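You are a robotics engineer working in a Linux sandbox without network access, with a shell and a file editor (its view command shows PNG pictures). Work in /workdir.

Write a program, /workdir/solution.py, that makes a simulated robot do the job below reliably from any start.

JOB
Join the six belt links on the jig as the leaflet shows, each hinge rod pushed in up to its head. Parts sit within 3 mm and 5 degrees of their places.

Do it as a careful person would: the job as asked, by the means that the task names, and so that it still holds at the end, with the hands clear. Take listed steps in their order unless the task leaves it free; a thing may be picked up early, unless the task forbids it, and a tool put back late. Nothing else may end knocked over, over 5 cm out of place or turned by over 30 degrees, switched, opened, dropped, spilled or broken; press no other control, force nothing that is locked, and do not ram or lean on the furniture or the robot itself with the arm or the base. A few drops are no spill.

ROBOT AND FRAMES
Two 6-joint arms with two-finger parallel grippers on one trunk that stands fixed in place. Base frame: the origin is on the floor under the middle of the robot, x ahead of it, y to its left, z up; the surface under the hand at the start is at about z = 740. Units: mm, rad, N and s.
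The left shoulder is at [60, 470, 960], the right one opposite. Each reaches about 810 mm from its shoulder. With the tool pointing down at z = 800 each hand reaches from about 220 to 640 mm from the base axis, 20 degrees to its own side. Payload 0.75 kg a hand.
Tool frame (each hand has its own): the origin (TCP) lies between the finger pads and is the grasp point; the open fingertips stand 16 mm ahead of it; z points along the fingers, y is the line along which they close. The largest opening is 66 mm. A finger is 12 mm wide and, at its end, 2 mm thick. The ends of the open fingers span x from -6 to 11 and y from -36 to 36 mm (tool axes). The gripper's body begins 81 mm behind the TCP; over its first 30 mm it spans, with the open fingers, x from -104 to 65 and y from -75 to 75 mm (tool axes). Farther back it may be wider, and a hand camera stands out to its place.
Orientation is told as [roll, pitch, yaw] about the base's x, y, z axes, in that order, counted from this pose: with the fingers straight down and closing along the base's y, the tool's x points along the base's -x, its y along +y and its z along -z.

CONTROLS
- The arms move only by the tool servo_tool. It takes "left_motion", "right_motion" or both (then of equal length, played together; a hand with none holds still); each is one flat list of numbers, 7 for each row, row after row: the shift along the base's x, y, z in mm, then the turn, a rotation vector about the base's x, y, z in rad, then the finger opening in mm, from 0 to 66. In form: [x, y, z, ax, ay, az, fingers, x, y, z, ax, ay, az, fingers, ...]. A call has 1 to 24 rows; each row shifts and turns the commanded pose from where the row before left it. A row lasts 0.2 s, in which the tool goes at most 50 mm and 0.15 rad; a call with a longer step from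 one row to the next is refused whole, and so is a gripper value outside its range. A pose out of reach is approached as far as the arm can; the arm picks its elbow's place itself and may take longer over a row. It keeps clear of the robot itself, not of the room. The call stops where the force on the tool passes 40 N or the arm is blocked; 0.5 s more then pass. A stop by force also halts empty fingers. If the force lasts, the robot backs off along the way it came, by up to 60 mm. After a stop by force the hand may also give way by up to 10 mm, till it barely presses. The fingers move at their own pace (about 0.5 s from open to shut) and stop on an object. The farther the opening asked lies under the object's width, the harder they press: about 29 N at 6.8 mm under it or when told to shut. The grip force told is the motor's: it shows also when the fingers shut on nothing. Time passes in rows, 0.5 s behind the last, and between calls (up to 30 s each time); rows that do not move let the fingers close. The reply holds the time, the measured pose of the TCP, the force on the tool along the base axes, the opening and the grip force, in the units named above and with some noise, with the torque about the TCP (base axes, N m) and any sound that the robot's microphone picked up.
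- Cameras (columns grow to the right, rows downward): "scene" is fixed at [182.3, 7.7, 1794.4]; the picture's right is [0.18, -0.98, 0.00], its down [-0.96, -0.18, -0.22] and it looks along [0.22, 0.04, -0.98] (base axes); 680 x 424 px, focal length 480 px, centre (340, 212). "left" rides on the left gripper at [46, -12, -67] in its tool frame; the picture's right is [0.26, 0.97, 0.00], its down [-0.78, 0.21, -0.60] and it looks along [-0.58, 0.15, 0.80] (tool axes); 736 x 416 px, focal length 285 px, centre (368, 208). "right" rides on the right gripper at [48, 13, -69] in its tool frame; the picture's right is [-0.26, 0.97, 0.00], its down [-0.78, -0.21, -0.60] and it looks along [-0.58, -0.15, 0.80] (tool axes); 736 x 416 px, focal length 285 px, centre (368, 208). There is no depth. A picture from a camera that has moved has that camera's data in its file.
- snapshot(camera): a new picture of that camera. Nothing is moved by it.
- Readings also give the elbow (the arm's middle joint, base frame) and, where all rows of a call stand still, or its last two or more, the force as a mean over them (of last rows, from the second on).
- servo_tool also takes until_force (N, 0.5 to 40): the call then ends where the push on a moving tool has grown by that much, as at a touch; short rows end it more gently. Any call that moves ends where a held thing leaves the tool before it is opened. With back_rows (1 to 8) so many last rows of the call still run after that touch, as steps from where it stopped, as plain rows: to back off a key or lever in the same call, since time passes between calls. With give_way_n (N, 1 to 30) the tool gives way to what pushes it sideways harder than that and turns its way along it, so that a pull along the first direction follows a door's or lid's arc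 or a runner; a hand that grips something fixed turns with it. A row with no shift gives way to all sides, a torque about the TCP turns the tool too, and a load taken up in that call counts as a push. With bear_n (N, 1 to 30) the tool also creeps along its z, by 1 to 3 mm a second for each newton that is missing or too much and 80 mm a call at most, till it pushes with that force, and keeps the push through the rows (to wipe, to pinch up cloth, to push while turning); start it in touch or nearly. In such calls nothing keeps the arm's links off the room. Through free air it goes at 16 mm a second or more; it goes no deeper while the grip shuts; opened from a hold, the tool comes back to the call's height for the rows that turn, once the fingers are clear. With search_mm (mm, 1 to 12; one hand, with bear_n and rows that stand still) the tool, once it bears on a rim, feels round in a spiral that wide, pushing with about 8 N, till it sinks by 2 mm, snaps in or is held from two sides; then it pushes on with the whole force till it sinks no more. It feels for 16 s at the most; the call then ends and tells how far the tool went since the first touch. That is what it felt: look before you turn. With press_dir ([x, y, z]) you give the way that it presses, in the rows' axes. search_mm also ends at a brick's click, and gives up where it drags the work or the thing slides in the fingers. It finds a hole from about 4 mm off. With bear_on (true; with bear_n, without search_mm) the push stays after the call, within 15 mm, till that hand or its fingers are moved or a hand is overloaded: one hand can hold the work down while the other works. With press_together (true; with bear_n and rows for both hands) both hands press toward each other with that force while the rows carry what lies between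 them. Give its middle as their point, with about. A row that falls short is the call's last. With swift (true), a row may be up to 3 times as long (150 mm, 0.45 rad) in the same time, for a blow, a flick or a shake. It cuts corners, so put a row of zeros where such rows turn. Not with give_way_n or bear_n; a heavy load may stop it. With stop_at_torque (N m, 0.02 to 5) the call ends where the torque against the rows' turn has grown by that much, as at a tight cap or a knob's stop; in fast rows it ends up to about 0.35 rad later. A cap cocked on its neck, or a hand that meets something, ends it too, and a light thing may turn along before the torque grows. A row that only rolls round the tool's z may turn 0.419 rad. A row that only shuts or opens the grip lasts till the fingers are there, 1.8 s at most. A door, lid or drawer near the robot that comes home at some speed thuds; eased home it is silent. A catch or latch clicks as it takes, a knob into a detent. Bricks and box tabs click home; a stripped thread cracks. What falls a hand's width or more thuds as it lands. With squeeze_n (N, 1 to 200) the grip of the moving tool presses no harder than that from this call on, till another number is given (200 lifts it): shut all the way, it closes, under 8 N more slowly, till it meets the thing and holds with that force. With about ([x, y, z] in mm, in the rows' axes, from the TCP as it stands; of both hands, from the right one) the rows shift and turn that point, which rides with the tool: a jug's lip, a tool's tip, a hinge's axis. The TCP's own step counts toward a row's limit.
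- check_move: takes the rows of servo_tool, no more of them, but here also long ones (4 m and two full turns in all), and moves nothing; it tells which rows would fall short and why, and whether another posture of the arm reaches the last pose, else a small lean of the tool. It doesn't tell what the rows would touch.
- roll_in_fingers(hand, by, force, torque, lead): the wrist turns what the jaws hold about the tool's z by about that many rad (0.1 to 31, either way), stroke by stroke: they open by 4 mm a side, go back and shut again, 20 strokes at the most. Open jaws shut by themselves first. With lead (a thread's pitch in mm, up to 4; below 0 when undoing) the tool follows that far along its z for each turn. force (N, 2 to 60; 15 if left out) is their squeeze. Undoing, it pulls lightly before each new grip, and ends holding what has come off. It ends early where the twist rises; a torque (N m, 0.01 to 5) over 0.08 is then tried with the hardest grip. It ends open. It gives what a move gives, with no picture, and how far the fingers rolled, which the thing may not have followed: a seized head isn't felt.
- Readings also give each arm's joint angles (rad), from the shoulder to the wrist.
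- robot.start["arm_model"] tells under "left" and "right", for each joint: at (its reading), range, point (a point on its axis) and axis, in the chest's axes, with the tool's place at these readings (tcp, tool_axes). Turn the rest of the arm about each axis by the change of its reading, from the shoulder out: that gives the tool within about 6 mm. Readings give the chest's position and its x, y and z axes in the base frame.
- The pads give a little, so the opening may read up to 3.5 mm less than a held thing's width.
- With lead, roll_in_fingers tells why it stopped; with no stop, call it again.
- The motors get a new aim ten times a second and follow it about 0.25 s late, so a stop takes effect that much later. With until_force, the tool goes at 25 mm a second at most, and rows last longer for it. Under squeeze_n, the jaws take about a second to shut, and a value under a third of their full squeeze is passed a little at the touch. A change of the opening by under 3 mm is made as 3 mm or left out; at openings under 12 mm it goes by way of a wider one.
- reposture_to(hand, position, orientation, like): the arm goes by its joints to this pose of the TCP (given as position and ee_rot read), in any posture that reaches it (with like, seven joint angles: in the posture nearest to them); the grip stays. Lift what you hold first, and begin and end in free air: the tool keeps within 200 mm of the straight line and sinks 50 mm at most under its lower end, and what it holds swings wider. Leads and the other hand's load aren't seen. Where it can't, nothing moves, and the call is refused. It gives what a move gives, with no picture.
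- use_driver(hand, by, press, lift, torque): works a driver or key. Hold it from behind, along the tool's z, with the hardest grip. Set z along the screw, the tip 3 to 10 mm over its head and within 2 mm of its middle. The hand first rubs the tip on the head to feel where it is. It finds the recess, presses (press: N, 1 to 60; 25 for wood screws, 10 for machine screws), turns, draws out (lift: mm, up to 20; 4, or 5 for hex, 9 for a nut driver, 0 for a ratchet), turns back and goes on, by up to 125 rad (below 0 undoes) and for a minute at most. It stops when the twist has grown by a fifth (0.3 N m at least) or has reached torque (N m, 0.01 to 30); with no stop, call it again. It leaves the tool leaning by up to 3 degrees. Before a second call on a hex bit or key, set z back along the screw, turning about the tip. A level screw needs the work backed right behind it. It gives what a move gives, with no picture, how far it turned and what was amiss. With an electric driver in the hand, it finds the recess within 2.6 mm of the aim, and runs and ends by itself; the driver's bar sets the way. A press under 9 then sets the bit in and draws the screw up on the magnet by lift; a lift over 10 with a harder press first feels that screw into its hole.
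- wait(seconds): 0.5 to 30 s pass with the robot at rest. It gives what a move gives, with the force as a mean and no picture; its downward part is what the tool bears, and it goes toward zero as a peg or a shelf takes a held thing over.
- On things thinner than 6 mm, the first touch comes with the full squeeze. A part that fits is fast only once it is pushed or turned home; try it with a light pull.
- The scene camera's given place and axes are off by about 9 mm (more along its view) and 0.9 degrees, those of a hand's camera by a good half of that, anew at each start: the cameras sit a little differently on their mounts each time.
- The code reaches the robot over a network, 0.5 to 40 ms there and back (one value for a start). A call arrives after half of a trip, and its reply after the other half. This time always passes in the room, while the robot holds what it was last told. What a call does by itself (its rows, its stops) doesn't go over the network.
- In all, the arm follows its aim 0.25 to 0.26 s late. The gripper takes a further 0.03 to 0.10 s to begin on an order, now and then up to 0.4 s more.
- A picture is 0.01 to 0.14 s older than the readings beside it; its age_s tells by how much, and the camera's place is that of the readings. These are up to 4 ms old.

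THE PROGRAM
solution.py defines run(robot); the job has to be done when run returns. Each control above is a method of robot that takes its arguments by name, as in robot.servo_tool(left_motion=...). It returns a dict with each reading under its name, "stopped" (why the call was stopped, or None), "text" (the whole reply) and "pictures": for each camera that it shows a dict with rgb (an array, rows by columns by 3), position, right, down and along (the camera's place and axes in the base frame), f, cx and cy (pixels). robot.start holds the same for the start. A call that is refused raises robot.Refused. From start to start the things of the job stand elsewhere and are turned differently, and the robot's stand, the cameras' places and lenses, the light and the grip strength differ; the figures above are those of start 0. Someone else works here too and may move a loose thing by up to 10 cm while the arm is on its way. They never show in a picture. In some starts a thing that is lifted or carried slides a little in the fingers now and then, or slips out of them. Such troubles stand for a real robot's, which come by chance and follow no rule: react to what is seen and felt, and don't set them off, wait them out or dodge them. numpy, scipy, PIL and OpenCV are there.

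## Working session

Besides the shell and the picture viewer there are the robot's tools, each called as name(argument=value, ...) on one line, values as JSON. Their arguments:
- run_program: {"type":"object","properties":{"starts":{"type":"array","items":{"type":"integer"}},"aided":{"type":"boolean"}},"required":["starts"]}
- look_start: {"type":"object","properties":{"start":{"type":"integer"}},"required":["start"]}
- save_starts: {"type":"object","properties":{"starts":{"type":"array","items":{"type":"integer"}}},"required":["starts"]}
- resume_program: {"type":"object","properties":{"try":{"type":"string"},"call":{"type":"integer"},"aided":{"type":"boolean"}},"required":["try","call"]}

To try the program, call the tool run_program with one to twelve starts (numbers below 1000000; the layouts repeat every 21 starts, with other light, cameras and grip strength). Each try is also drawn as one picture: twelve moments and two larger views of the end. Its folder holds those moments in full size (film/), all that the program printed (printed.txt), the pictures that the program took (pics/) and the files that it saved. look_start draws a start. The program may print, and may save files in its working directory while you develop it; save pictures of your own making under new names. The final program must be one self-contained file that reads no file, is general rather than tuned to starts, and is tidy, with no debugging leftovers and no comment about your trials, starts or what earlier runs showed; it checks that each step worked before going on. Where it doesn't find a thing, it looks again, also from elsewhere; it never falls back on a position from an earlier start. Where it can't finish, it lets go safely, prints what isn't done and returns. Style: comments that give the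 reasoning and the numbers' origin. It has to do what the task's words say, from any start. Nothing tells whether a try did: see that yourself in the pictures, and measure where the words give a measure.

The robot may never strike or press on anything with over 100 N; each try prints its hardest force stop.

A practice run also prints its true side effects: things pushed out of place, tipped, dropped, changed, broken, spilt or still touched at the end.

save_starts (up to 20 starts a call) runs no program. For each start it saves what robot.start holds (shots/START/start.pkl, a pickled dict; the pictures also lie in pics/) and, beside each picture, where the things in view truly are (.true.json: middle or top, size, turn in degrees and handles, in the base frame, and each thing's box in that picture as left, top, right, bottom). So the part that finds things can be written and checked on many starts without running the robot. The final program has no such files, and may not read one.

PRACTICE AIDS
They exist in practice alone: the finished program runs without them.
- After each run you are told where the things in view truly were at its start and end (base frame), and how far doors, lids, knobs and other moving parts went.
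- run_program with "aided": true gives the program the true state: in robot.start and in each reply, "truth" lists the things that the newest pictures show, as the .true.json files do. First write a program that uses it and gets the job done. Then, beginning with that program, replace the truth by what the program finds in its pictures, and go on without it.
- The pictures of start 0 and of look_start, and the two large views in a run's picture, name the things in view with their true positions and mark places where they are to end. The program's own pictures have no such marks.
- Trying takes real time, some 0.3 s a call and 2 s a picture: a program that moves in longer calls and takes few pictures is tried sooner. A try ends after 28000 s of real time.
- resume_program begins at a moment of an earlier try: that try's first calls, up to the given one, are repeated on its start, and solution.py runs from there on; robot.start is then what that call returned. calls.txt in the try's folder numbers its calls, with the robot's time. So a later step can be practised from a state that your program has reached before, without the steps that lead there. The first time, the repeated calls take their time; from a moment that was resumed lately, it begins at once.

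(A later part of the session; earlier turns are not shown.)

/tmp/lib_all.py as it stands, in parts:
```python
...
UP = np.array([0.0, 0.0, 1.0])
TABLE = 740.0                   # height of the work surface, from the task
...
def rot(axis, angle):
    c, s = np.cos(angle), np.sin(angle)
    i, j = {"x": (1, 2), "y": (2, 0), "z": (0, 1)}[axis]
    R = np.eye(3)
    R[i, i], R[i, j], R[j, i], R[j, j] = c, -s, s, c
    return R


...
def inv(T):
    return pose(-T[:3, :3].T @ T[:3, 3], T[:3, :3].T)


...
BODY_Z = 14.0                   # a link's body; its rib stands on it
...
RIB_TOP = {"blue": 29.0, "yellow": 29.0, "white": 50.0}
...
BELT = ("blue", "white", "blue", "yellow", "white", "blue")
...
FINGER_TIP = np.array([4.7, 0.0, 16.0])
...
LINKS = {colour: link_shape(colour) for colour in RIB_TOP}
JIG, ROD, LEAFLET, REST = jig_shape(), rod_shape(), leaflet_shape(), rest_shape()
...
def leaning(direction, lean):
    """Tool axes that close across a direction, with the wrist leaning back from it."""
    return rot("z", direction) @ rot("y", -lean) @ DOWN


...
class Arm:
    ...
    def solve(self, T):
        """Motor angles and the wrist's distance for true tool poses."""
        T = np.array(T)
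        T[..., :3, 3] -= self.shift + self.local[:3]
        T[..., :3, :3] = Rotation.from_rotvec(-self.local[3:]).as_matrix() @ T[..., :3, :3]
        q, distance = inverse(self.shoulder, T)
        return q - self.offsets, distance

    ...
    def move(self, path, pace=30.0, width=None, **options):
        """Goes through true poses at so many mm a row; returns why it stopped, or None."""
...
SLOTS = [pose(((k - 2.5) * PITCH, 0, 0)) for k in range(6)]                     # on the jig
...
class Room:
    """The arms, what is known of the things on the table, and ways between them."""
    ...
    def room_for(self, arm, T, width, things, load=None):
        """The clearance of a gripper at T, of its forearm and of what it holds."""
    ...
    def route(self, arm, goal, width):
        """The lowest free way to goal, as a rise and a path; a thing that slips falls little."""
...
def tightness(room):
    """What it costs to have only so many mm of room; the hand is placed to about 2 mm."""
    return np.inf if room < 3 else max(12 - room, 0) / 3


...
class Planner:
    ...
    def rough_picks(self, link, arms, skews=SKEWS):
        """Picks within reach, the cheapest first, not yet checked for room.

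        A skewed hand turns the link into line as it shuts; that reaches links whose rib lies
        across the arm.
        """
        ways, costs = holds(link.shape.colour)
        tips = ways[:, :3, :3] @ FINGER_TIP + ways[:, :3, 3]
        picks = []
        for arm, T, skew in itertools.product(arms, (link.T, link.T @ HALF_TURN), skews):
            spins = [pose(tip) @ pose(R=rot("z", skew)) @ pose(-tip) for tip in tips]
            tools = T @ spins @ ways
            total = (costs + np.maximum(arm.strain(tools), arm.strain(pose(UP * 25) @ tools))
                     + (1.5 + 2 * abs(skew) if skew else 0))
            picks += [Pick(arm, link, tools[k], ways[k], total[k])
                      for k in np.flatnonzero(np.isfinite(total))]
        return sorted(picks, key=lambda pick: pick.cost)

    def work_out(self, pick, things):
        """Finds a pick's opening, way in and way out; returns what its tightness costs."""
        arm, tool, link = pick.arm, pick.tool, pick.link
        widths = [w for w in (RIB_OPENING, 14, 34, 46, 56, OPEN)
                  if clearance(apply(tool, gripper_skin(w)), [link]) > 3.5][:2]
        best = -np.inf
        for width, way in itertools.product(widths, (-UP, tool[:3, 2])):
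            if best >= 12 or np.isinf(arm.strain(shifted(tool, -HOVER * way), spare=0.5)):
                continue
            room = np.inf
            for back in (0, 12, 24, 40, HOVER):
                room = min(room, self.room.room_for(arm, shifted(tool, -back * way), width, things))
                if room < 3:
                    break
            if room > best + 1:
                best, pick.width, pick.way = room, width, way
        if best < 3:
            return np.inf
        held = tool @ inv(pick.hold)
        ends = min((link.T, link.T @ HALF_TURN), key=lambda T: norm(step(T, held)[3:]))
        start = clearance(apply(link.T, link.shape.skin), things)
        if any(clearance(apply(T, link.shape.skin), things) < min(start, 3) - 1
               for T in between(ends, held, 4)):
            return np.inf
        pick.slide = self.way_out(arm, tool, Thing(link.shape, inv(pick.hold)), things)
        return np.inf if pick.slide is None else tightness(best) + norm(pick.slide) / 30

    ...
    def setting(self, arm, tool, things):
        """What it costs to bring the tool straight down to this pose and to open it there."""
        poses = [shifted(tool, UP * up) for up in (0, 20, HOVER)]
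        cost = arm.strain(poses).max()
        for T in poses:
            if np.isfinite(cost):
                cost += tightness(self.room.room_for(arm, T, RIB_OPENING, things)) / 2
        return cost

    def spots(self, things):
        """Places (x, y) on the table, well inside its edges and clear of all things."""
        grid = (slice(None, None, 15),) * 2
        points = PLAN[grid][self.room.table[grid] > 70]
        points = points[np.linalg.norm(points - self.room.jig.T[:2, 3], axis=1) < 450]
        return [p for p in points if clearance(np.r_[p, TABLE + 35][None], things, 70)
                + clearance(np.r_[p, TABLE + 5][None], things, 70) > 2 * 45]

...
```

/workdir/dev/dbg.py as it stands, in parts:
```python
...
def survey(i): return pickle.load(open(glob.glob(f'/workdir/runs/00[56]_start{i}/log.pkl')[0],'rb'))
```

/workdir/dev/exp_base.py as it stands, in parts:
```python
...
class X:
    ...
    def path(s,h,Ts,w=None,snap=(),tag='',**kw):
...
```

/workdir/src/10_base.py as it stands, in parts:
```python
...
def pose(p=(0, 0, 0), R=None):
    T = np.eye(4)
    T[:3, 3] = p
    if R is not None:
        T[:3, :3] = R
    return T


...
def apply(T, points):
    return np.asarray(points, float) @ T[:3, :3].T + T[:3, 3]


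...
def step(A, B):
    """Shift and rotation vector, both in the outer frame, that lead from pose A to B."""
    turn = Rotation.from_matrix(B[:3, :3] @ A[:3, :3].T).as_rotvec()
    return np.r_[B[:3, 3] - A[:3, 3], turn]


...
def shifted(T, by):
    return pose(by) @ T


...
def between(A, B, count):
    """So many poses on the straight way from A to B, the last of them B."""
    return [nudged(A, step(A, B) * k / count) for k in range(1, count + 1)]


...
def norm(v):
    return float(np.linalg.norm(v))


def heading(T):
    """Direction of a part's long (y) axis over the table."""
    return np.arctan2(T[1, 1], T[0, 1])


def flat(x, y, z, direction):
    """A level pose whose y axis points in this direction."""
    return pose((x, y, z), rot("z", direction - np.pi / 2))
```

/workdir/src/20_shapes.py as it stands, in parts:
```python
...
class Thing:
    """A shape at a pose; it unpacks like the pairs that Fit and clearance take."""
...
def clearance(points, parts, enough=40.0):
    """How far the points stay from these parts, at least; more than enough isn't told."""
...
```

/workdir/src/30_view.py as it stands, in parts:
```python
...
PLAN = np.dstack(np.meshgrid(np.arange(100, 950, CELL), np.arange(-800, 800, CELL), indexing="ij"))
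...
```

```bash
cd /workdir; cat > src/70_plan.py <<'E'
# ---------------------------------------------------------------- planning a link's moves

HALF_TURN = pose(R=rot("z", np.pi))
LEANS = np.radians([0, 10, 20, 28, 35, 41, 46])     # more would put the camera on the table
HOVER = 55.0                    # from here the hand's camera shows all of a link
OPENING = 22.0                  # fits between a link's knuckles, and between two ribs


class Hold:
    """How a tool grips a part: its pose in the part's frame, and the width gripped."""

    def __init__(self, tip, direction, lean, thickness, cost):
        R = leaning(direction, lean)
        # tip is where the fingertips' lower corner goes; their middle is 5 mm from it.
        self.T = pose(np.array(tip) + UP * 5 * np.sin(lean) - R @ FINGER_TIP, R)
        self.thickness, self.cost = thickness, cost + abs(lean - 0.45)


def rib_holds(colour):
    """The tips stay 4 mm over the body, or 17 mm under a tall rib's top; the middle is best."""
    z = max(BODY_Z + 4, RIB_TOP[colour] - 17)
    return [Hold((0, along, z), np.pi / 2, lean, 4.4, abs(along - 5) / 30)
            for lean in LEANS for along in (-26, -14, 0, 8, 17, 27)]


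RIB_HOLDS = {colour: rib_holds(colour) for colour in RIB_TOP}
# For a far link that lies across the arm; it can only be taken to another spot this way.
KNUCKLE_HOLDS = [Hold((-27, y, 3), 0, lean, 12.2, 2 + abs(y) / 40)
                 for lean in LEANS[:-1] for y in (35.4, 7.1, -21.2)]


def tightness(room):
    """What it costs to have only so many mm of room; the hand is placed to about 2 mm."""
    return np.inf if room < 3 else max(12 - room, 0) / 3


class Pick:
    """A way to take a part: arm and hold, opening, way in, and the slide before the lift."""

    def __init__(self, arm, thing, tool, hold, cost):
        self.arm, self.thing, self.tool, self.hold, self.cost = arm, thing, tool, hold, cost
        self.width = self.way = self.slide = None


class Planner:
    """Chooses arms and holds. The arms are short, so many parts go by a free spot first."""

    def __init__(self, room):
        self.room = room

    def rough_picks(self, thing, arms, holds):
        """Picks within reach, the cheapest first, not yet checked for room."""
        picks = []
        turns = [np.eye(4)] if thing.shape is ROD else [np.eye(4), HALF_TURN]
        for arm, turn in itertools.product(arms, turns):
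            tools = thing.T @ turn @ np.array([hold.T for hold in holds])
            strains = np.maximum(arm.strain(tools), arm.strain(pose(UP * 25) @ tools))
            picks += [Pick(arm, thing, tool, hold, hold.cost + strain)
                      for tool, hold, strain in zip(tools, holds, strains) if np.isfinite(strain)]
        return sorted(picks, key=lambda pick: pick.cost)

    def work_out(self, pick, things):
        """Finds a pick's opening, way in and way out; returns what its tightness costs."""
        arm, tool, best = pick.arm, pick.tool, -np.inf
        widths = (OPENING, pick.hold.thickness + 8)
        for width, way in itertools.product(widths, (-UP, tool[:3, 2])):
            if best >= 12 or np.isinf(arm.strain(shifted(tool, -HOVER * way), spare=0.5)):
                continue
            room = np.inf
            for back in (0, 12, 24, 40, HOVER):
                if room >= 3:
                    T = shifted(tool, -back * way)
                    room = min(room, self.room.room_for(arm, T, width, things))
            if room > best + 1:
                best, pick.width, pick.way = room, width, way
        pick.slide = self.way_out(pick, things) if best >= 3 else None
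        return np.inf if pick.slide is None else tightness(best) + norm(pick.slide) / 30

    def way_out(self, pick, things):
        """The shortest slide over the table after which the part can be lifted freely."""
        load = Thing(pick.thing.shape, inv(pick.hold.T))

        def room(T):
            return self.room.room_for(pick.arm, T, pick.hold.thickness, things, load)

        start = room(pick.tool)
        slides = [length * rot("z", heading(self.room.jig.T) + k * np.pi / 4)[:, 0]
                  for length in (10, 20, 32, 46) for k in (0, 4, 1, 3, 5, 7, 2, 6)]
        for slide in [np.zeros(3)] + slides:
            out = shifted(pick.tool, slide + 3 * UP)
            rise = between(out, shifted(out, 60 * UP), 5)
            if (np.isfinite(pick.arm.strain([out] + rise, spare=0.5)).all()
                    and all(room(T) > (8 if slide.any() else 5) for T in rise)
                    and all(room(T) > min(start, 4) - 1 for T in between(pick.tool, out, 3))):
                return slide
        return None

    def picks(self, thing, holds, arms=None, things=None, most=None):
        """Picks that fit and are nearly as good as the best, the cheapest first."""
        things = self.room.things(thing) if things is None else things
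        found = []
        for pick in self.rough_picks(thing, arms or self.room.arms, holds):
            if found and pick.cost > min(p.cost for p in found) + 3 or len(found) == most:
                break
            pick.cost += self.work_out(pick, things)
            if np.isfinite(pick.cost):
                found.append(pick)
        return sorted(found, key=lambda pick: pick.cost)

    def setting(self, arm, tool, things):
        """What it costs to bring the tool straight down to this pose and to open it there."""
        poses = [shifted(tool, UP * up) for up in (0, 20, HOVER)]
        cost = arm.strain(poses).max()
        for T in poses:
            if np.isfinite(cost):
                cost += tightness(self.room.room_for(arm, T, OPENING, things)) / 2
        return cost

    def spots(self, things):
        """Places (x, y) on the table, well inside its edges and clear of all things."""
        grid = (slice(None, None, 12),) * 2
        points = PLAN[grid][self.room.table[grid] > 70]
        points = points[np.linalg.norm(points - self.room.jig.T[:2, 3], axis=1) < 450]
        return [p for p in points
                if clearance(np.array([(*p, TABLE + 10), (*p, TABLE + 40)]), things, 50) > 45]

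    def by_a_spot(self, picks, goal, onward, things, places):
        """The best (cost, pick, place) from which a part can go on to goal in one move.

        onward lists (cost, arm, hold) for that move; places are the poses to choose from.
        """
        thing = picks[0].thing
        turned = np.array([places] if thing.shape is ROD else [places, places @ HALF_TURN])
        there = np.array([pick.cost + pick.arm.strain(places @ pick.hold.T) for pick in picks])
        back = np.array([cost + arm.strain(turned @ hold.T).min(0) for cost, arm, hold in onward])
        detour = sum(np.linalg.norm(places[:, :2, 3] - T[:2, 3], axis=1) for T in (thing.T, goal))
        least = there.min(0) + back.min(0) + detour / 150
        best = (np.inf, None, None)
        for k in np.argsort(least):
            if least[k] >= best[0] - 0.3:
                break
            free = clearance(apply(places[k], thing.shape.skin), things)
            if free < 15:
                continue
            first, pick = min(((picks[j].cost + self.setting(
                picks[j].arm, places[k] @ picks[j].hold.T, things), picks[j])
                for j in np.argsort(there[:, k])[:3]), key=lambda f: f[0])
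            second = min(onward[j][0] + self.setting(onward[j][1], T @ onward[j][2].T, things)
                         for j in np.argsort(back[:, k])[:3] for T in turned[:, k])
            cost = first + second + detour[k] / 150 + max(30 - free, 0) / 15
            best = (cost, pick, places[k]) if cost < best[0] else best
        return best

    def link_move(self, link, slot, direct=True):
        """(cost, pick, place) of the best next move of a link; no place means its slot."""
        things, holds = self.room.things(link), RIB_HOLDS[link.shape.colour]
        seat = self.room.jig.T @ SLOTS[slot]
        seats = [(hold.cost + self.setting(arm, seat @ hold.T, things), arm, hold)
                 for arm in self.room.arms for hold in holds]
        seats = [s for s in seats if np.isfinite(s[0])]
        picks = self.picks(link, holds + KNUCKLE_HOLDS)
        moves = [(pick.cost + cost + norm(step(link.T, seat)[:2]) / 150, pick, None)
                 for pick in picks for cost, arm, hold in seats
                 if direct and arm is pick.arm and hold is pick.hold]
        # A second grasp is worth as much as a tight or a far-stretched first one.
        if picks and seats and min([m[0] for m in moves], default=np.inf) > 6:
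            places = np.array([flat(*p, TABLE, a) for p in self.spots(things)
                               for a in np.arange(16) * np.pi / 8])
            cost, pick, place = self.by_a_spot(picks, seat, seats, things, places)
            moves.append((cost + 3, pick, place))
        return min(moves, key=lambda m: m[0], default=(np.inf, None, None))

    def next_link_move(self):
        """(pick, place) of the next move: a link for the next slot, or one that it would box in."""
        room, slot = self.room, len(self.room.belt)
        placed = Thing(LINKS[BELT[slot]], room.jig.T @ SLOTS[slot])
        moves = [self.link_move(link, slot) for link in room.links if link.shape is placed.shape]
        cost, pick, place = min(moves, key=lambda m: m[0], default=(np.inf, None, None))
        if np.isinf(cost):
            # Perhaps another link is in the way.
            others = [link for link in room.links if link.shape is not placed.shape]
        else:
            others = [link for link in room.links if place is None and link is not pick.thing
                      and self.boxed_in(link, placed, pick.thing)]
        for link in others:
            later = slot + 1 + BELT[slot + 1:].index(link.shape.colour)
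            aside = self.link_move(link, later, direct=False)
            if np.isfinite(aside[0]):
                return aside[1:]
        return pick, place

    def boxed_in(self, link, placed, gone):
        if norm(step(link.T, placed.T)[:2]) > 220:
            return False
        holds, things = RIB_HOLDS[link.shape.colour] + KNUCKLE_HOLDS, self.room.things(link, gone)
        now, then = (min([p.cost for p in self.picks(link, holds, things=t, most=6)], default=np.inf)
                     for t in (things, things + [placed]))
        return then > now + 1.5
E
cat > dev/plan_test.py <<'E'
import sys; sys.path.insert(0,'dev')
from dbg import *
S=pickle.load(open('my/layouts.pkl','rb'))
class Fake: start=survey(0)[0]
def mk(i):
    s=S[i]; room=Room(Fake)
    for a in room.arms: a.shift=np.r_[-s['shift'],0]
    room.jig=Thing(JIG,s['jig']); room.leaflet=[Thing(LEAFLET,s['leaflet'])]; room.rest=[Thing(REST,s['rest'])]; room.table=s['table']
    room.links=[Thing(LINKS[c],T) for c in s['links'] for T in s['links'][c]]; room.rods=[Thing(ROD,T) for T in s['rods']]
    for a in room.arms:
        a.angles=a.goal=a.solve(pose(a.shoulder+a.shift+(100,a.side*270,40),leaning(a.side*1.2,0)))[0]
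    return room
def desc(p):
    lean=np.degrees(np.arccos(-p.tool[2,2]))
    return f'{p.thing.shape.colour[0]}{p.arm.hand[0].upper()}{p.cost:.1f} l{lean:.0f} '+('K' if p.hold.thickness>12 else 'o')+f'{apply(p.hold.T,FINGER_TIP)[1]:.0f}'+(f' w{p.width:.0f}' if p.width!=22 else '')+(f' sl{norm(p.slide):.0f}' if p.slide.any() else '')+(' ax' if p.way[2]>-.999 else '')
def setarm(a,T): a.angles=a.goal=a.solve(T)[0]
if __name__=='__main__':
  for i in map(int,sys.argv[1:]) if sys.argv[1:] else range(20):
    room=mk(i); P=Planner(room); t0=time.time(); out=f'{i}:'
    for n in range(14):
        if len(room.belt)==6: break
        p,place=P.next_link_move()
        if p is None: out+=' STUCK'; break
        out+=' | '+desc(p); a=p.arm; q0=a.angles
        if room.route(a,shifted(p.tool,-HOVER*p.way),66) is None: out+=' NOWAY1'
        room.links.remove(p.thing); setarm(a,shifted(p.tool,p.slide+20*UP)); a.load=Thing(p.thing.shape,inv(p.hold.T))
        T=room.jig.T@SLOTS[len(room.belt)] if place is None else place
        r=room.route(a,shifted(T@p.hold.T,40*UP),5)
        out+=' NOWAY2' if r is None else f' h{max(apply(x@a.load.T,(0,0,0))[2] for x in r[1])-TABLE:.0f}'
        a.load=None; a.angles=a.goal=q0
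        if place is None: p.thing.T=T; room.belt.append(p.thing)
        else: p.thing.T=place; room.links.append(p.thing); out+=f' >{(place[:2,3]-room.jig.T[:2,3]).round().astype(int).tolist()}'
    print(out,f'{time.time()-t0:.0f}s',flush=True)
E
(python dev/plan_test.py 0 1 2 3 4 5 6 7 8 9 > /tmp/a.txt 2>&1 &  python dev/plan_test.py 10 11 12 13 14 15 16 17 18 19 > /tmp/b.txt 2>&1; wait); cat /tmp/a.txt /tmp/b.txt
```

```text
Traceback (most recent call last):
  File "/workdir/dev/plan_test.py", line 22, in <module>
    p,place=P.next_link_move()
            ~~~~~~~~~~~~~~~~^^
  File "/tmp/lib_all.py", line 1307, in next_link_move
    moves = [self.link_move(link, slot) for link in room.links if link.shape is placed.shape]
             ~~~~~~~~~~~~~~^^^^^^^^^^^^
  File "/tmp/lib_all.py", line 1299, in link_move
    cost, pick, place = self.by_a_spot(picks, seat, seats, things, places)
                        ~~~~~~~~~~~~~~^^^^^^^^^^^^^^^^^^^^^^^^^^^^^^^^^^^^
  File "/tmp/lib_all.py", line 1265, in by_a_spot
    back = np.array([cost + arm.strain(turned @ hold.T).min(0) for cost, arm, hold in onward])
                            ~~~~~~~~~~^^^^^^^^^^^^^^^^^
  File "/tmp/lib_all.py", line 824, in strain
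    q, distance = self.solve(T)
                  ~~~~~~~~~~^^^
  File "/tmp/lib_all.py", line 819, in solve
    q, distance = inverse(self.shoulder, T)
                  ~~~~~~~^^^^^^^^^^^^^^^^^^
  File "/tmp/lib_all.py", line 769, in inverse
    fore = Rotation.from_euler("ZY", np.stack([waist, tilt + bend], axis=-1)).as_matrix()
           ~~~~~~~~~~~~~~~~~~~^^^^^^^^^^^^^^^^^^^^^^^^^^^^^^^^^^^^^^^^^^^^^^^
  File "scipy/spatial/transform/_rotation.pyx", line 1428, in scipy.spatial.transform._rotation.Rotation.from_euler
  File "scipy/spatial/transform/_rotation.pyx", line 541, in scipy.spatial.transform._rotation._format_angles
ValueError: Expected `angles` to be at most 2-dimensional with width equal to number of axes specified, got (2, 4640, 2) for shape
Traceback (most recent call last):
  File "/workdir/dev/plan_test.py", line 22, in <module>
    p,place=P.next_link_move()
            ~~~~~~~~~~~~~~~~^^
  File "/tmp/lib_all.py", line 1307, in next_link_move
    moves = [self.link_move(link, slot) for link in room.links if link.shape is placed.shape]
             ~~~~~~~~~~~~~~^^^^^^^^^^^^
  File "/tmp/lib_all.py", line 1299, in link_move
    cost, pick, place = self.by_a_spot(picks, seat, seats, things, places)
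                        ~~~~~~~~~~~~~~^^^^^^^^^^^^^^^^^^^^^^^^^^^^^^^^^^^^
  File "/tmp/lib_all.py", line 1265, in by_a_spot
    back = np.array([cost + arm.strain(turned @ hold.T).min(0) for cost, arm, hold in onward])
                            ~~~~~~~~~~^^^^^^^^^^^^^^^^^
  File "/tmp/lib_all.py", line 824, in strain
    q, distance = self.solve(T)
                  ~~~~~~~~~~^^^
  File "/tmp/lib_all.py", line 819, in solve
    q, distance = inverse(self.shoulder, T)
                  ~~~~~~~^^^^^^^^^^^^^^^^^^
  File "/tmp/lib_all.py", line 769, in inverse
    fore = Rotation.from_euler("ZY", np.stack([waist, tilt + bend], axis=-1)).as_matrix()
           ~~~~~~~~~~~~~~~~~~~^^^^^^^^^^^^^^^^^^^^^^^^^^^^^^^^^^^^^^^^^^^^^^^
  File "scipy/spatial/transform/_rotation.pyx", line 1428, in scipy.spatial.transform._rotation.Rotation.from_euler
  File "scipy/spatial/transform/_rotation.pyx", line 541, in scipy.spatial.transform._rotation._format_angles
ValueError: Expected `angles` to be at most 2-dimensional with width equal to number of axes specified, got (2, 5024, 2) for shape
```

```bash
cd /workdir; ls -la . src dev my runs; wc -l src/*.py dev/*.py
```

```text
.:
total 80
drwxr-xr-x  9 agent agent  4096 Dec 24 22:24 .
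drwxr-xr-x 22 root  root   4096 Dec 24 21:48 ..
-rw-r--r--  1 agent agent   608 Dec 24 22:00 crop.py
drwxr-xr-x  2 agent agent  4096 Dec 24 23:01 dev
-rw-r--r--  1 agent agent   694 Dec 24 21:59 mont.py
drwxr-xr-x  2 agent agent  4096 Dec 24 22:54 my
-rw-r--r--  1 agent agent   909 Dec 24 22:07 ortho.py
drwxr-xr-x  2 agent agent  4096 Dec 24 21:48 pics
drwxr-xr-x 31 agent agent  4096 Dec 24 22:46 runs
drwxr-xr-x 22 agent agent  4096 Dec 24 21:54 shots
-rw-r--r--  1 agent agent 32512 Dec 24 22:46 solution.py
drwxr-xr-x  2 agent agent  4096 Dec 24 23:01 src
drwxr-xr-x  3 agent agent  4096 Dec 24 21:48 start0

dev:
total 60
drwxr-xr-x 2 agent agent  4096 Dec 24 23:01 .
drwxr-xr-x 9 agent agent  4096 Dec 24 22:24 ..
-rw-r--r-- 1 agent agent  1698 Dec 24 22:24 dbg.py
-rw-r--r-- 1 agent agent  1609 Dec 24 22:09 exp1.py
-rw-r--r-- 1 agent agent  1606 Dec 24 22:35 exp2.py
-rw-r--r-- 1 agent agent  1192 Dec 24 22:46 exp3.py
-rw-r--r-- 1 agent agent  1612 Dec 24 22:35 exp_base.py
-rw-r--r-- 1 agent agent  3226 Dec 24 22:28 fing.py
-rw-r--r-- 1 agent agent  1522 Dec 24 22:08 kin.py
-rw-r--r-- 1 agent agent  2077 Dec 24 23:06 plan_test.py
-rw-r--r-- 1 agent agent  1070 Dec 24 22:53 t.py
-rw-r--r-- 1 agent agent  1146 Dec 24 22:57 t2.py
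-rw-r--r-- 1 agent agent 10091 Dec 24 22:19 vis0.py

my:
total 41540
drwxr-xr-x 2 agent agent     4096 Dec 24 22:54 .
drwxr-xr-x 9 agent agent     4096 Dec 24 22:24 ..
-rw-r--r-- 1 agent agent  2086836 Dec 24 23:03 a.png
-rw-r--r-- 1 agent agent  3425149 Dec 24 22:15 b.png
-rw-r--r-- 1 agent agent  1864493 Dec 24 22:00 c.png
-rw-r--r-- 1 agent agent 27247754 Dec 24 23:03 layouts.pkl
-rw-r--r-- 1 agent agent  2427367 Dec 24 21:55 scenes0.png
-rw-r--r-- 1 agent agent  2230159 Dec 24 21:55 scenes12.png
-rw-r--r-- 1 agent agent   705272 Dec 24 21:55 scenes18.png
-rw-r--r-- 1 agent agent  2488334 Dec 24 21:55 scenes6.png
-rw-r--r-- 1 agent agent    31525 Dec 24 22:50 tvr.pkl

runs:
total 124
drwxr-xr-x 31 agent agent 4096 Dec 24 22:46 .
drwxr-xr-x  9 agent agent 4096 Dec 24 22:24 ..
drwxr-xr-x  3 agent agent 4096 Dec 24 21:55 002_start1
drwxr-xr-x  4 agent agent 4096 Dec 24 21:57 003_start0
drwxr-xr-x  4 agent agent 4096 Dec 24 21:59 004_start0
drwxr-xr-x  4 agent agent 4096 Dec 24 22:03 005_start0
drwxr-xr-x  4 agent agent 4096 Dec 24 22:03 005_start1
drwxr-xr-x  4 agent agent 4096 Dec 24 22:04 005_start2
drwxr-xr-x  4 agent agent 4096 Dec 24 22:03 005_start3
drwxr-xr-x  4 agent agent 4096 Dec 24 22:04 005_start4
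drwxr-xr-x  4 agent agent 4096 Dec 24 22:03 005_start5
drwxr-xr-x  4 agent agent 4096 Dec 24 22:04 005_start6
drwxr-xr-x  4 agent agent 4096 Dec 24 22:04 005_start7
drwxr-xr-x  4 agent agent 4096 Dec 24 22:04 005_start8
drwxr-xr-x  4 agent agent 4096 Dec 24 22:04 005_start9
drwxr-xr-x  4 agent agent 4096 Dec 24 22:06 006_start10
drwxr-xr-x  4 agent agent 4096 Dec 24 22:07 006_start11
drwxr-xr-x  4 agent agent 4096 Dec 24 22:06 006_start12
drwxr-xr-x  4 agent agent 4096 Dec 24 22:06 006_start13
drwxr-xr-x  4 agent agent 4096 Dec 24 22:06 006_start14
drwxr-xr-x  4 agent agent 4096 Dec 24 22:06 006_start15
drwxr-xr-x  4 agent agent 4096 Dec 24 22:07 006_start16
drwxr-xr-x  4 agent agent 4096 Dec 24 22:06 006_start17
drwxr-xr-x  4 agent agent 4096 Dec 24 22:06 006_start18
drwxr-xr-x  4 agent agent 4096 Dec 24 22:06 006_start19
drwxr-xr-x  4 agent agent 4096 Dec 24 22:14 007_start0
drwxr-xr-x  4 agent agent 4096 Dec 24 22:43 008_start3
drwxr-xr-x  4 agent agent 4096 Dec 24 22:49 009_start1
drwxr-xr-x  4 agent agent 4096 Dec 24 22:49 009_start11
drwxr-xr-x  4 agent agent 4096 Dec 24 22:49 009_start14
drwxr-xr-x  4 agent agent 4096 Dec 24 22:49 009_start4

src:
total 84
drwxr-xr-x 2 agent agent  4096 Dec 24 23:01 .
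drwxr-xr-x 9 agent agent  4096 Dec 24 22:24 ..
-rw-r--r-- 1 agent agent  2300 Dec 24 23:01 10_base.py
-rw-r--r-- 1 agent agent 12084 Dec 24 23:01 20_shapes.py
-rw-r--r-- 1 agent agent 12833 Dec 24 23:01 30_view.py
-rw-r--r-- 1 agent agent  5983 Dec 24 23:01 40_scene.py
-rw-r--r-- 1 agent agent 10227 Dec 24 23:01 50_arm.py
-rw-r--r-- 1 agent agent 10295 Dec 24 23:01 60_room.py
-rw-r--r-- 1 agent agent 10332 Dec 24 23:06 70_plan.py
   95 src/10_base.py
  263 src/20_shapes.py
  247 src/30_view.py
  120 src/40_scene.py
  206 src/50_arm.py
  199 src/60_room.py
  198 src/70_plan.py
   29 dev/dbg.py
   34 dev/exp1.py
   26 dev/exp2.py
   20 dev/exp3.py
   28 dev/exp_base.py
   62 dev/fing.py
   30 dev/kin.py
   33 dev/plan_test.py
   19 dev/t.py
   20 dev/t2.py
  161 dev/vis0.py
 1790 total
```

```bash
cd /workdir; cat src/10_base.py src/20_shapes.py
```

```text
import itertools

import cv2
import numpy as np
from scipy.optimize import least_squares
from scipy.spatial import ConvexHull
from scipy.spatial.transform import Rotation

HANDS = ("left", "right")
UP = np.array([0.0, 0.0, 1.0])
TABLE = 740.0                   # height of the work surface, from the task


class GiveUp(Exception):
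    """The job can't be carried on."""


class Mishap(Exception):
    """A step went wrong; the things have to be looked at anew."""


# ---------------------------------------------------------------- poses

def rot(axis, angle):
    c, s = np.cos(angle), np.sin(angle)
    i, j = {"x": (1, 2), "y": (2, 0), "z": (0, 1)}[axis]
    R = np.eye(3)
    R[i, i], R[i, j], R[j, i], R[j, j] = c, -s, s, c
    return R


def pose(p=(0, 0, 0), R=None):
    T = np.eye(4)
    T[:3, 3] = p
    if R is not None:
        T[:3, :3] = R
    return T


def inv(T):
    return pose(-T[:3, :3].T @ T[:3, 3], T[:3, :3].T)


def apply(T, points):
    return np.asarray(points, float) @ T[:3, :3].T + T[:3, 3]


def twist(x):
    """The pose of a shift x[:3] and a rotation vector x[3:]."""
    return pose(x[:3], Rotation.from_rotvec(x[3:]).as_matrix())


def step(A, B):
    """Shift and rotation vector, both in the outer frame, that lead from pose A to B."""
    turn = Rotation.from_matrix(B[:3, :3] @ A[:3, :3].T).as_rotvec()
    return np.r_[B[:3, 3] - A[:3, 3], turn]


def offset(A, B):
    """Pose B as a shift and a rotation vector in the axes of A."""
    return step(np.eye(4), inv(A) @ B)


def shifted(T, by):
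    return pose(by) @ T


def nudged(T, by):
    """The pose after a step as step() gives it."""
    return pose(T[:3, 3] + by[:3], Rotation.from_rotvec(by[3:]).as_matrix() @ T[:3, :3])


def between(A, B, count):
    """So many poses on the straight way from A to B, the last of them B."""
    return [nudged(A, step(A, B) * k / count) for k in range(1, count + 1)]


def wrap(angle):
    return (angle + np.pi) % (2 * np.pi) - np.pi


def norm(v):
    return float(np.linalg.norm(v))


def heading(T):
    """Direction of a part's long (y) axis over the table."""
    return np.arctan2(T[1, 1], T[0, 1])


def flat(x, y, z, direction):
    """A level pose whose y axis points in this direction."""
    return pose((x, y, z), rot("z", direction - np.pi / 2))


# ---------------------------------------------------------------- shapes

def box(x, y, z):
    """The corners of a box with these ranges."""
    return np.array(list(itertools.product(x, y, z)), float)


def convex(corners):
    """A solid as its faces' planes, and the middle and radius of a ball around it."""
    corners = np.array(corners, float)
    planes = np.unique(ConvexHull(corners).equations.round(6), axis=0)
    middle = corners.mean(0)
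    return planes, middle, np.linalg.norm(corners - middle, axis=1).max()


def wire(corners, gap):
    """Points along the twelve edges of a solid whose corners are listed like a box's."""
    pairs = [(corners[i], corners[i + bit]) for i in range(8) for bit in (1, 2, 4) if not i & bit]
    points = [np.linspace(a, b, int(norm(b - a) / gap) + 2) for a, b in pairs]
    return np.unique(np.concatenate(points).round(3), axis=0)


class Shape:
    """A part as the cameras see it: points on its edges, and solids that hide things."""

    def __init__(self, colour=None):
        self.colour = colour
        self.edges = np.zeros((0, 4, 3))    # point, tangent, normals of the two faces
        self.rounds = []                    # cones along y, whose outline depends on the view
        self.solids = []
        self.bulk = []                      # a few coarser solids, to keep clear of
        self.skin = np.zeros((0, 3))        # points on these, for when the part is carried

    def solid(self, corners):
        self.solids.append(convex(corners))

    def keep_off(self, x, y, z):
        self.bulk.append(convex(box(x, y, z)))
        self.skin = np.r_[self.skin, wire(box(x, y, z), 10)]

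    def line(self, a, b, n1, n2, gap=2.5):
        a, b = np.array(a, float), np.array(b, float)
        count = max(1, round(norm(b - a) / gap))
        rows = [(a + (b - a) * (k + 0.5) / count, (b - a) / norm(b - a), n1, n2)
                for k in range(count)]
        self.edges = np.concatenate([self.edges, rows])

    def block(self, x, y, low, z0, z1, top=None, foot=True, gap=2.5):
        """An upright block of half sizes low, tapering to the half sizes top."""
        top = top or low
        signs = ((-1, -1), (1, -1), (1, 1), (-1, 1))
        lo = np.array([(x + a * low[0], y + b * low[1], z0) for a, b in signs], float)
        hi = np.array([(x + a * top[0], y + b * top[1], z1) for a, b in signs], float)
        sides = np.cross(np.roll(lo, -1, 0) - lo, hi - lo)
        for i in range(4):
            self.line(hi[i - 1], hi[i], sides[i - 1], (0, 0, 1), gap)
            self.line(lo[i], hi[i], sides[i - 1], sides[i], gap)
            if foot:
                self.line(lo[i - 1], lo[i], sides[i - 1], (0, 0, -1), gap)
        self.solid(np.r_[lo, hi])

    def ring(self, x, y, z, radius, face, bore=False):
        """A circle round the y direction on an end face that looks along face * y."""
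        rows = []
        for a in (np.arange(14) + 0.5) * 2 * np.pi / 14:
            out, end = np.array([np.cos(a), 0, np.sin(a)]), (0, face, 0)
            rows.append(((x, y, z) + radius * out, (-out[2], 0, out[0]), end, end if bore else out))
        self.edges = np.concatenate([self.edges, rows])

    def cone(self, x, z, y0, y1, r0, r1):
        self.rounds.append((x, z, y0, y1, r0, r1))
        self.solid([(x + r * np.cos(a), y, z + r * np.sin(a))
                    for y, r in ((y0, r0), (y1, r1)) for a in np.arange(10) * np.pi / 5])

    def outline(self, eye):
        """Points and tangents of the edges that face an eye (given in the part's frame)."""
        facing = (np.einsum("nkj,nj->nk", self.edges[:, 2:], eye - self.edges[:, 0]) > 0).any(1)
        points, tangents = [self.edges[facing, 0]], [self.edges[facing, 1]]
        for x, z, y0, y1, r0, r1 in self.rounds:
            slope = (r1 - r0) / (y1 - y0)
            cosine = (r0 + slope * (eye[1] - y0)) / max(np.hypot(eye[0] - x, eye[2] - z), 1e-6)
            if abs(cosine) >= 1:
                continue
            y = np.arange(y0 + 1, y1, 2.0)
            r = r0 + slope * (y - y0)
            for side in (-1, 1):
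                a = np.arctan2(eye[2] - z, eye[0] - x) + side * np.arccos(cosine)
                points.append(np.c_[x + r * np.cos(a), y, z + r * np.sin(a)])
                tangents.append(np.tile((slope * np.cos(a), 1, slope * np.sin(a)), (len(y), 1)))
        return np.concatenate(points), np.concatenate(tangents)

    def hides(self, eye, points):
        """Which points lie behind this part for the eye (all in the part's frame)."""
        hidden = np.zeros(len(points), bool)
        rays = points - eye
        units = rays / np.linalg.norm(rays, axis=1)[:, None]
        for planes, middle, radius in self.solids:
            to = middle - eye
            near = np.flatnonzero(~hidden & (to @ to - (units @ to) ** 2 < radius ** 2))
            if len(near):
                # The solid is taken 0.2 mm small, so that it doesn't hide its own edges.
                rate = rays[near] @ planes[:, :3].T
                cut = -(planes[:, :3] @ eye + planes[:, 3] + 0.2) / np.where(rate == 0, 1e-9, rate)
                enters = np.where(rate < 0, cut, 0).max(1)
                hidden[near] = enters < np.minimum(np.where(rate >= 0, cut, 1).min(1), 1)
        return hidden


class Thing:
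    """A shape at a pose; it unpacks like the pairs that Fit and clearance take."""

    def __init__(self, shape, T):
        self.shape, self.T = shape, T

    def __iter__(self):
        return iter((self.shape, self.T))


# All sizes of parts were measured by fitting these shapes to close pictures of them.
# Links and jig: x runs along the belt, y along the hinges away from the robot, z up.
PITCH = 50.0                    # from hinge to hinge
HINGE_Z = 7.0                   # hinge axis over a link's underside
BODY_Z = 14.0                   # a link's body; its rib stands on it
HALF_WIDTH = 42.0               # from a link's middle to its end faces
RIB_TOP = {"blue": 29.0, "yellow": 29.0, "white": 50.0}
JIG_Z = TABLE + 50.0            # top of the jig's plate
TOOTH_Z = 9.0
HEAD, HEAD_RADIUS, SHAFT = 18.0, 5.5, 83.0
ROD_Z = TABLE + 29.0            # axis of a rod that lies in the rest
# The leaflet, from left to right: its steps 2 to 4 set these down, step 5 adds the rods.
BELT = ("blue", "white", "blue", "yellow", "white", "blue")


def link_shape(colour):
    """Three knuckles a side, staggered so that the link is the same after half a turn."""
    s = Shape(colour)
    s.block(0, 0, (16.9, HALF_WIDTH), 0, BODY_Z)
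    s.block(0, 0, (2.2, 40), BODY_Z, RIB_TOP[colour])
    for side, y in itertools.product((-1, 1), (-35.4, -7.1, 21.2)):
        x, y = side * PITCH / 2, side * y
        s.cone(x, HINGE_Z, y - 6.1, y + 6.1, 7.1, 7.1)
        s.solid(box((side * 16, x), (y - 6.1, y + 6.1), (0.7, 13.3)))
        for face in (-1, 1):
            s.ring(x, y + 6.1 * face, HINGE_Z, 7.1, face)
            s.ring(x, y + 6.1 * face, HINGE_Z, 3.9, face, bore=True)
            s.line((side * 17, y + 6.1 * face, 13.3), (side * 22, y + 6.1 * face, 13.3),
                   (0, 0, 1), (0, face, 0))
    s.keep_off((-32, 32), (-HALF_WIDTH, HALF_WIDTH), (0, BODY_Z))
    s.keep_off((-2.2, 2.2), (-40, 40), (BODY_Z, RIB_TOP[colour]))
    return s


def jig_shape():
    """A plate on two legs, with a pair of tapered teeth for each link."""
    s = Shape()
    s.block(0, 0, (164, 39), -11.8, 0, gap=3)
    for k, y in itertools.product(range(6), (-26, 26)):
        s.block((k - 2.5) * PITCH, y, (5.6, 6.6), 0, 5, gap=4)
        s.block((k - 2.5) * PITCH, y, (5.6, 6.6), 5, TOOTH_Z, (3.6, 4.6), foot=False, gap=4)
    for x in (-140, 140):
        s.solid(box((x - 12, x + 12), (-20, 20), (-50, -12)))
        s.keep_off((x - 12, x + 12), (-20, 20), (-50, -12))
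        s.keep_off((x, x * 1.22), (-12, 12), (-50, -43))        # the leg's foot
    s.keep_off((-164, 164), (-39, 39), (-12, 0))
    s.keep_off((-131, 131), (-32, 32), (0, TOOTH_Z))
    return s


def rod_shape():
    """Its origin is at the head's shoulder, and y runs to the point."""
    s = Shape("orange")
    s.cone(0, 0, -HEAD + 0.4, 0, 5.4, 5.4)
    s.cone(0, 0, 0, SHAFT - 6.5, 2.75, 2.75)
    s.cone(0, 0, SHAFT - 6.5, SHAFT, 2.75, 1.1)
    s.ring(0, -HEAD + 0.4, 0, 5.3, -1)
    s.ring(0, 0, 0, 5.3, 1)
    s.ring(0, SHAFT, 0, 1.1, 1)
    s.keep_off((-HEAD_RADIUS, HEAD_RADIUS), (-HEAD, 0), (-HEAD_RADIUS, HEAD_RADIUS))
    s.keep_off((-2.7, 2.7), (0, SHAFT), (-2.7, 2.7))
    return s


def leaflet_shape():
    """An A3 sheet that leans back on a prop; the origin is the middle of its lower edge."""
    s = Shape()
    corners = [(-210, 0, 1), (210, 0, 1), (210, 140, 263), (-210, 140, 263)]
    for k in range(4):
        s.line(corners[k - 1], corners[k], (0, -1, 0.5), (0, -1, 0.5), 8)
    s.solid(corners + [(-210, 193, 0), (210, 193, 0)])
    s.bulk.append(convex(corners + [(-210, 193, 0), (210, 193, 0)]))
    return s


def rest_shape():
    """The rods' rest, as an obstacle only."""
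    s = Shape()
    s.keep_off((-100, 100), (-40, 40), (0, 31))
    return s


# A finger in the tool frame, with y counted outward from half the opening: a wedge, and the
# round root behind it. Triangulated from the hand cameras' pictures at two openings.
FINGER_TIP = np.array([4.7, 0.0, 16.0])
FINGER_WEDGE = np.array([(9.6, 0, 16), (-0.3, 0, 16), (9.6, 1.7, 16), (-0.3, 1.7, 16),
                         (19.3, 5.7, -35.5), (-19.1, 5.2, -35.5),
                         (19.7, 24.8, -35.5), (-19.1, 24.8, -35.5)])
FINGER_ROOT = np.array([(x, y, z) for x, z in ((19, -35), (26, -43), (27, -52), (21, -59),
                                               (11, -81), (-30, -81), (-19, -35))
                        for y in (-0.11 * (z - 16), 28)])


def finger_shape(side, grow=0.0):
    """The finger on this side of the tool's y; grow widens it as a thing that hides others."""
    s = Shape()
    for corners in (FINGER_WEDGE, FINGER_ROOT):
        spread = [c + grow * np.array(d) for c in corners
                  for d in itertools.product((-1, 1), repeat=3)]
        s.solid(np.array(spread) * (1, side, 1))
    w = FINGER_WEDGE * (1, side, 1)
    front, back, inner, outer = (1, 0, 0.18), (-1, 0, 0.2), (0, -side, -0.1), (0, side, 0.45)
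    s.line(w[0], w[1], inner, inner, 1.0)
    s.line(w[1], w[5], inner, back, 1.5)
    s.line(w[0], w[4], inner, front, 1.5)
    s.line(w[2], w[6], outer, front, 1.5)
    s.bulk = s.solids
    return s


LINKS = {colour: link_shape(colour) for colour in RIB_TOP}
JIG, ROD, LEAFLET, REST = jig_shape(), rod_shape(), leaflet_shape(), rest_shape()
FINGERS = {side: finger_shape(side) for side in (-1, 1)}
FINGER_SHADES = {side: finger_shape(side, grow=1.2) for side in (-1, 1)}


def fingers(tool, width, shapes=FINGER_SHADES):
    return [(shapes[side], tool @ pose((0, side * width / 2, 0))) for side in (-1, 1)]


# The rest of a gripper, as the other hand's camera shows it: the fingers' rail, the motors,
# the box on the far side, and the camera (on its place for either hand).
GRIPPER_BOXES = [box((-24, 24), (-75, 75), (-100, -66)), box((-35, 35), (-35, 35), (-230, -100)),
                 box((-110, -25), (-25, 25), (-137, -92)), box((24, 65), (-24, 24), (-92, -70))]
GRIPPER = Shape()
GRIPPER.solids = GRIPPER.bulk = [convex(corners) for corners in GRIPPER_BOXES]
BODY_SKIN = np.concatenate([wire(corners, 14) for corners in GRIPPER_BOXES])
FINGER_SKIN = np.r_[wire(FINGER_WEDGE, 6), wire(box((-27, 26), (5, 28), (-66, -42)), 12)]


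def gripper_skin(width):
    finger = FINGER_SKIN + (0, width / 2, 0)
    return np.r_[finger, finger * (1, -1, 1), BODY_SKIN]


def clearance(points, parts, enough=40.0):
    """How far the points stay from these parts, at least; more than enough isn't told."""
    least = enough
    for shape, T in parts:
        local = (points - T[:3, 3]) @ T[:3, :3]
        for planes, middle, radius in shape.bulk:
            near = local[((local - middle) ** 2).sum(1) < (radius + enough) ** 2]
            if len(near):
                least = min(least, (near @ planes[:, :3].T + planes[:, 3]).max(1).min())
    return least
```

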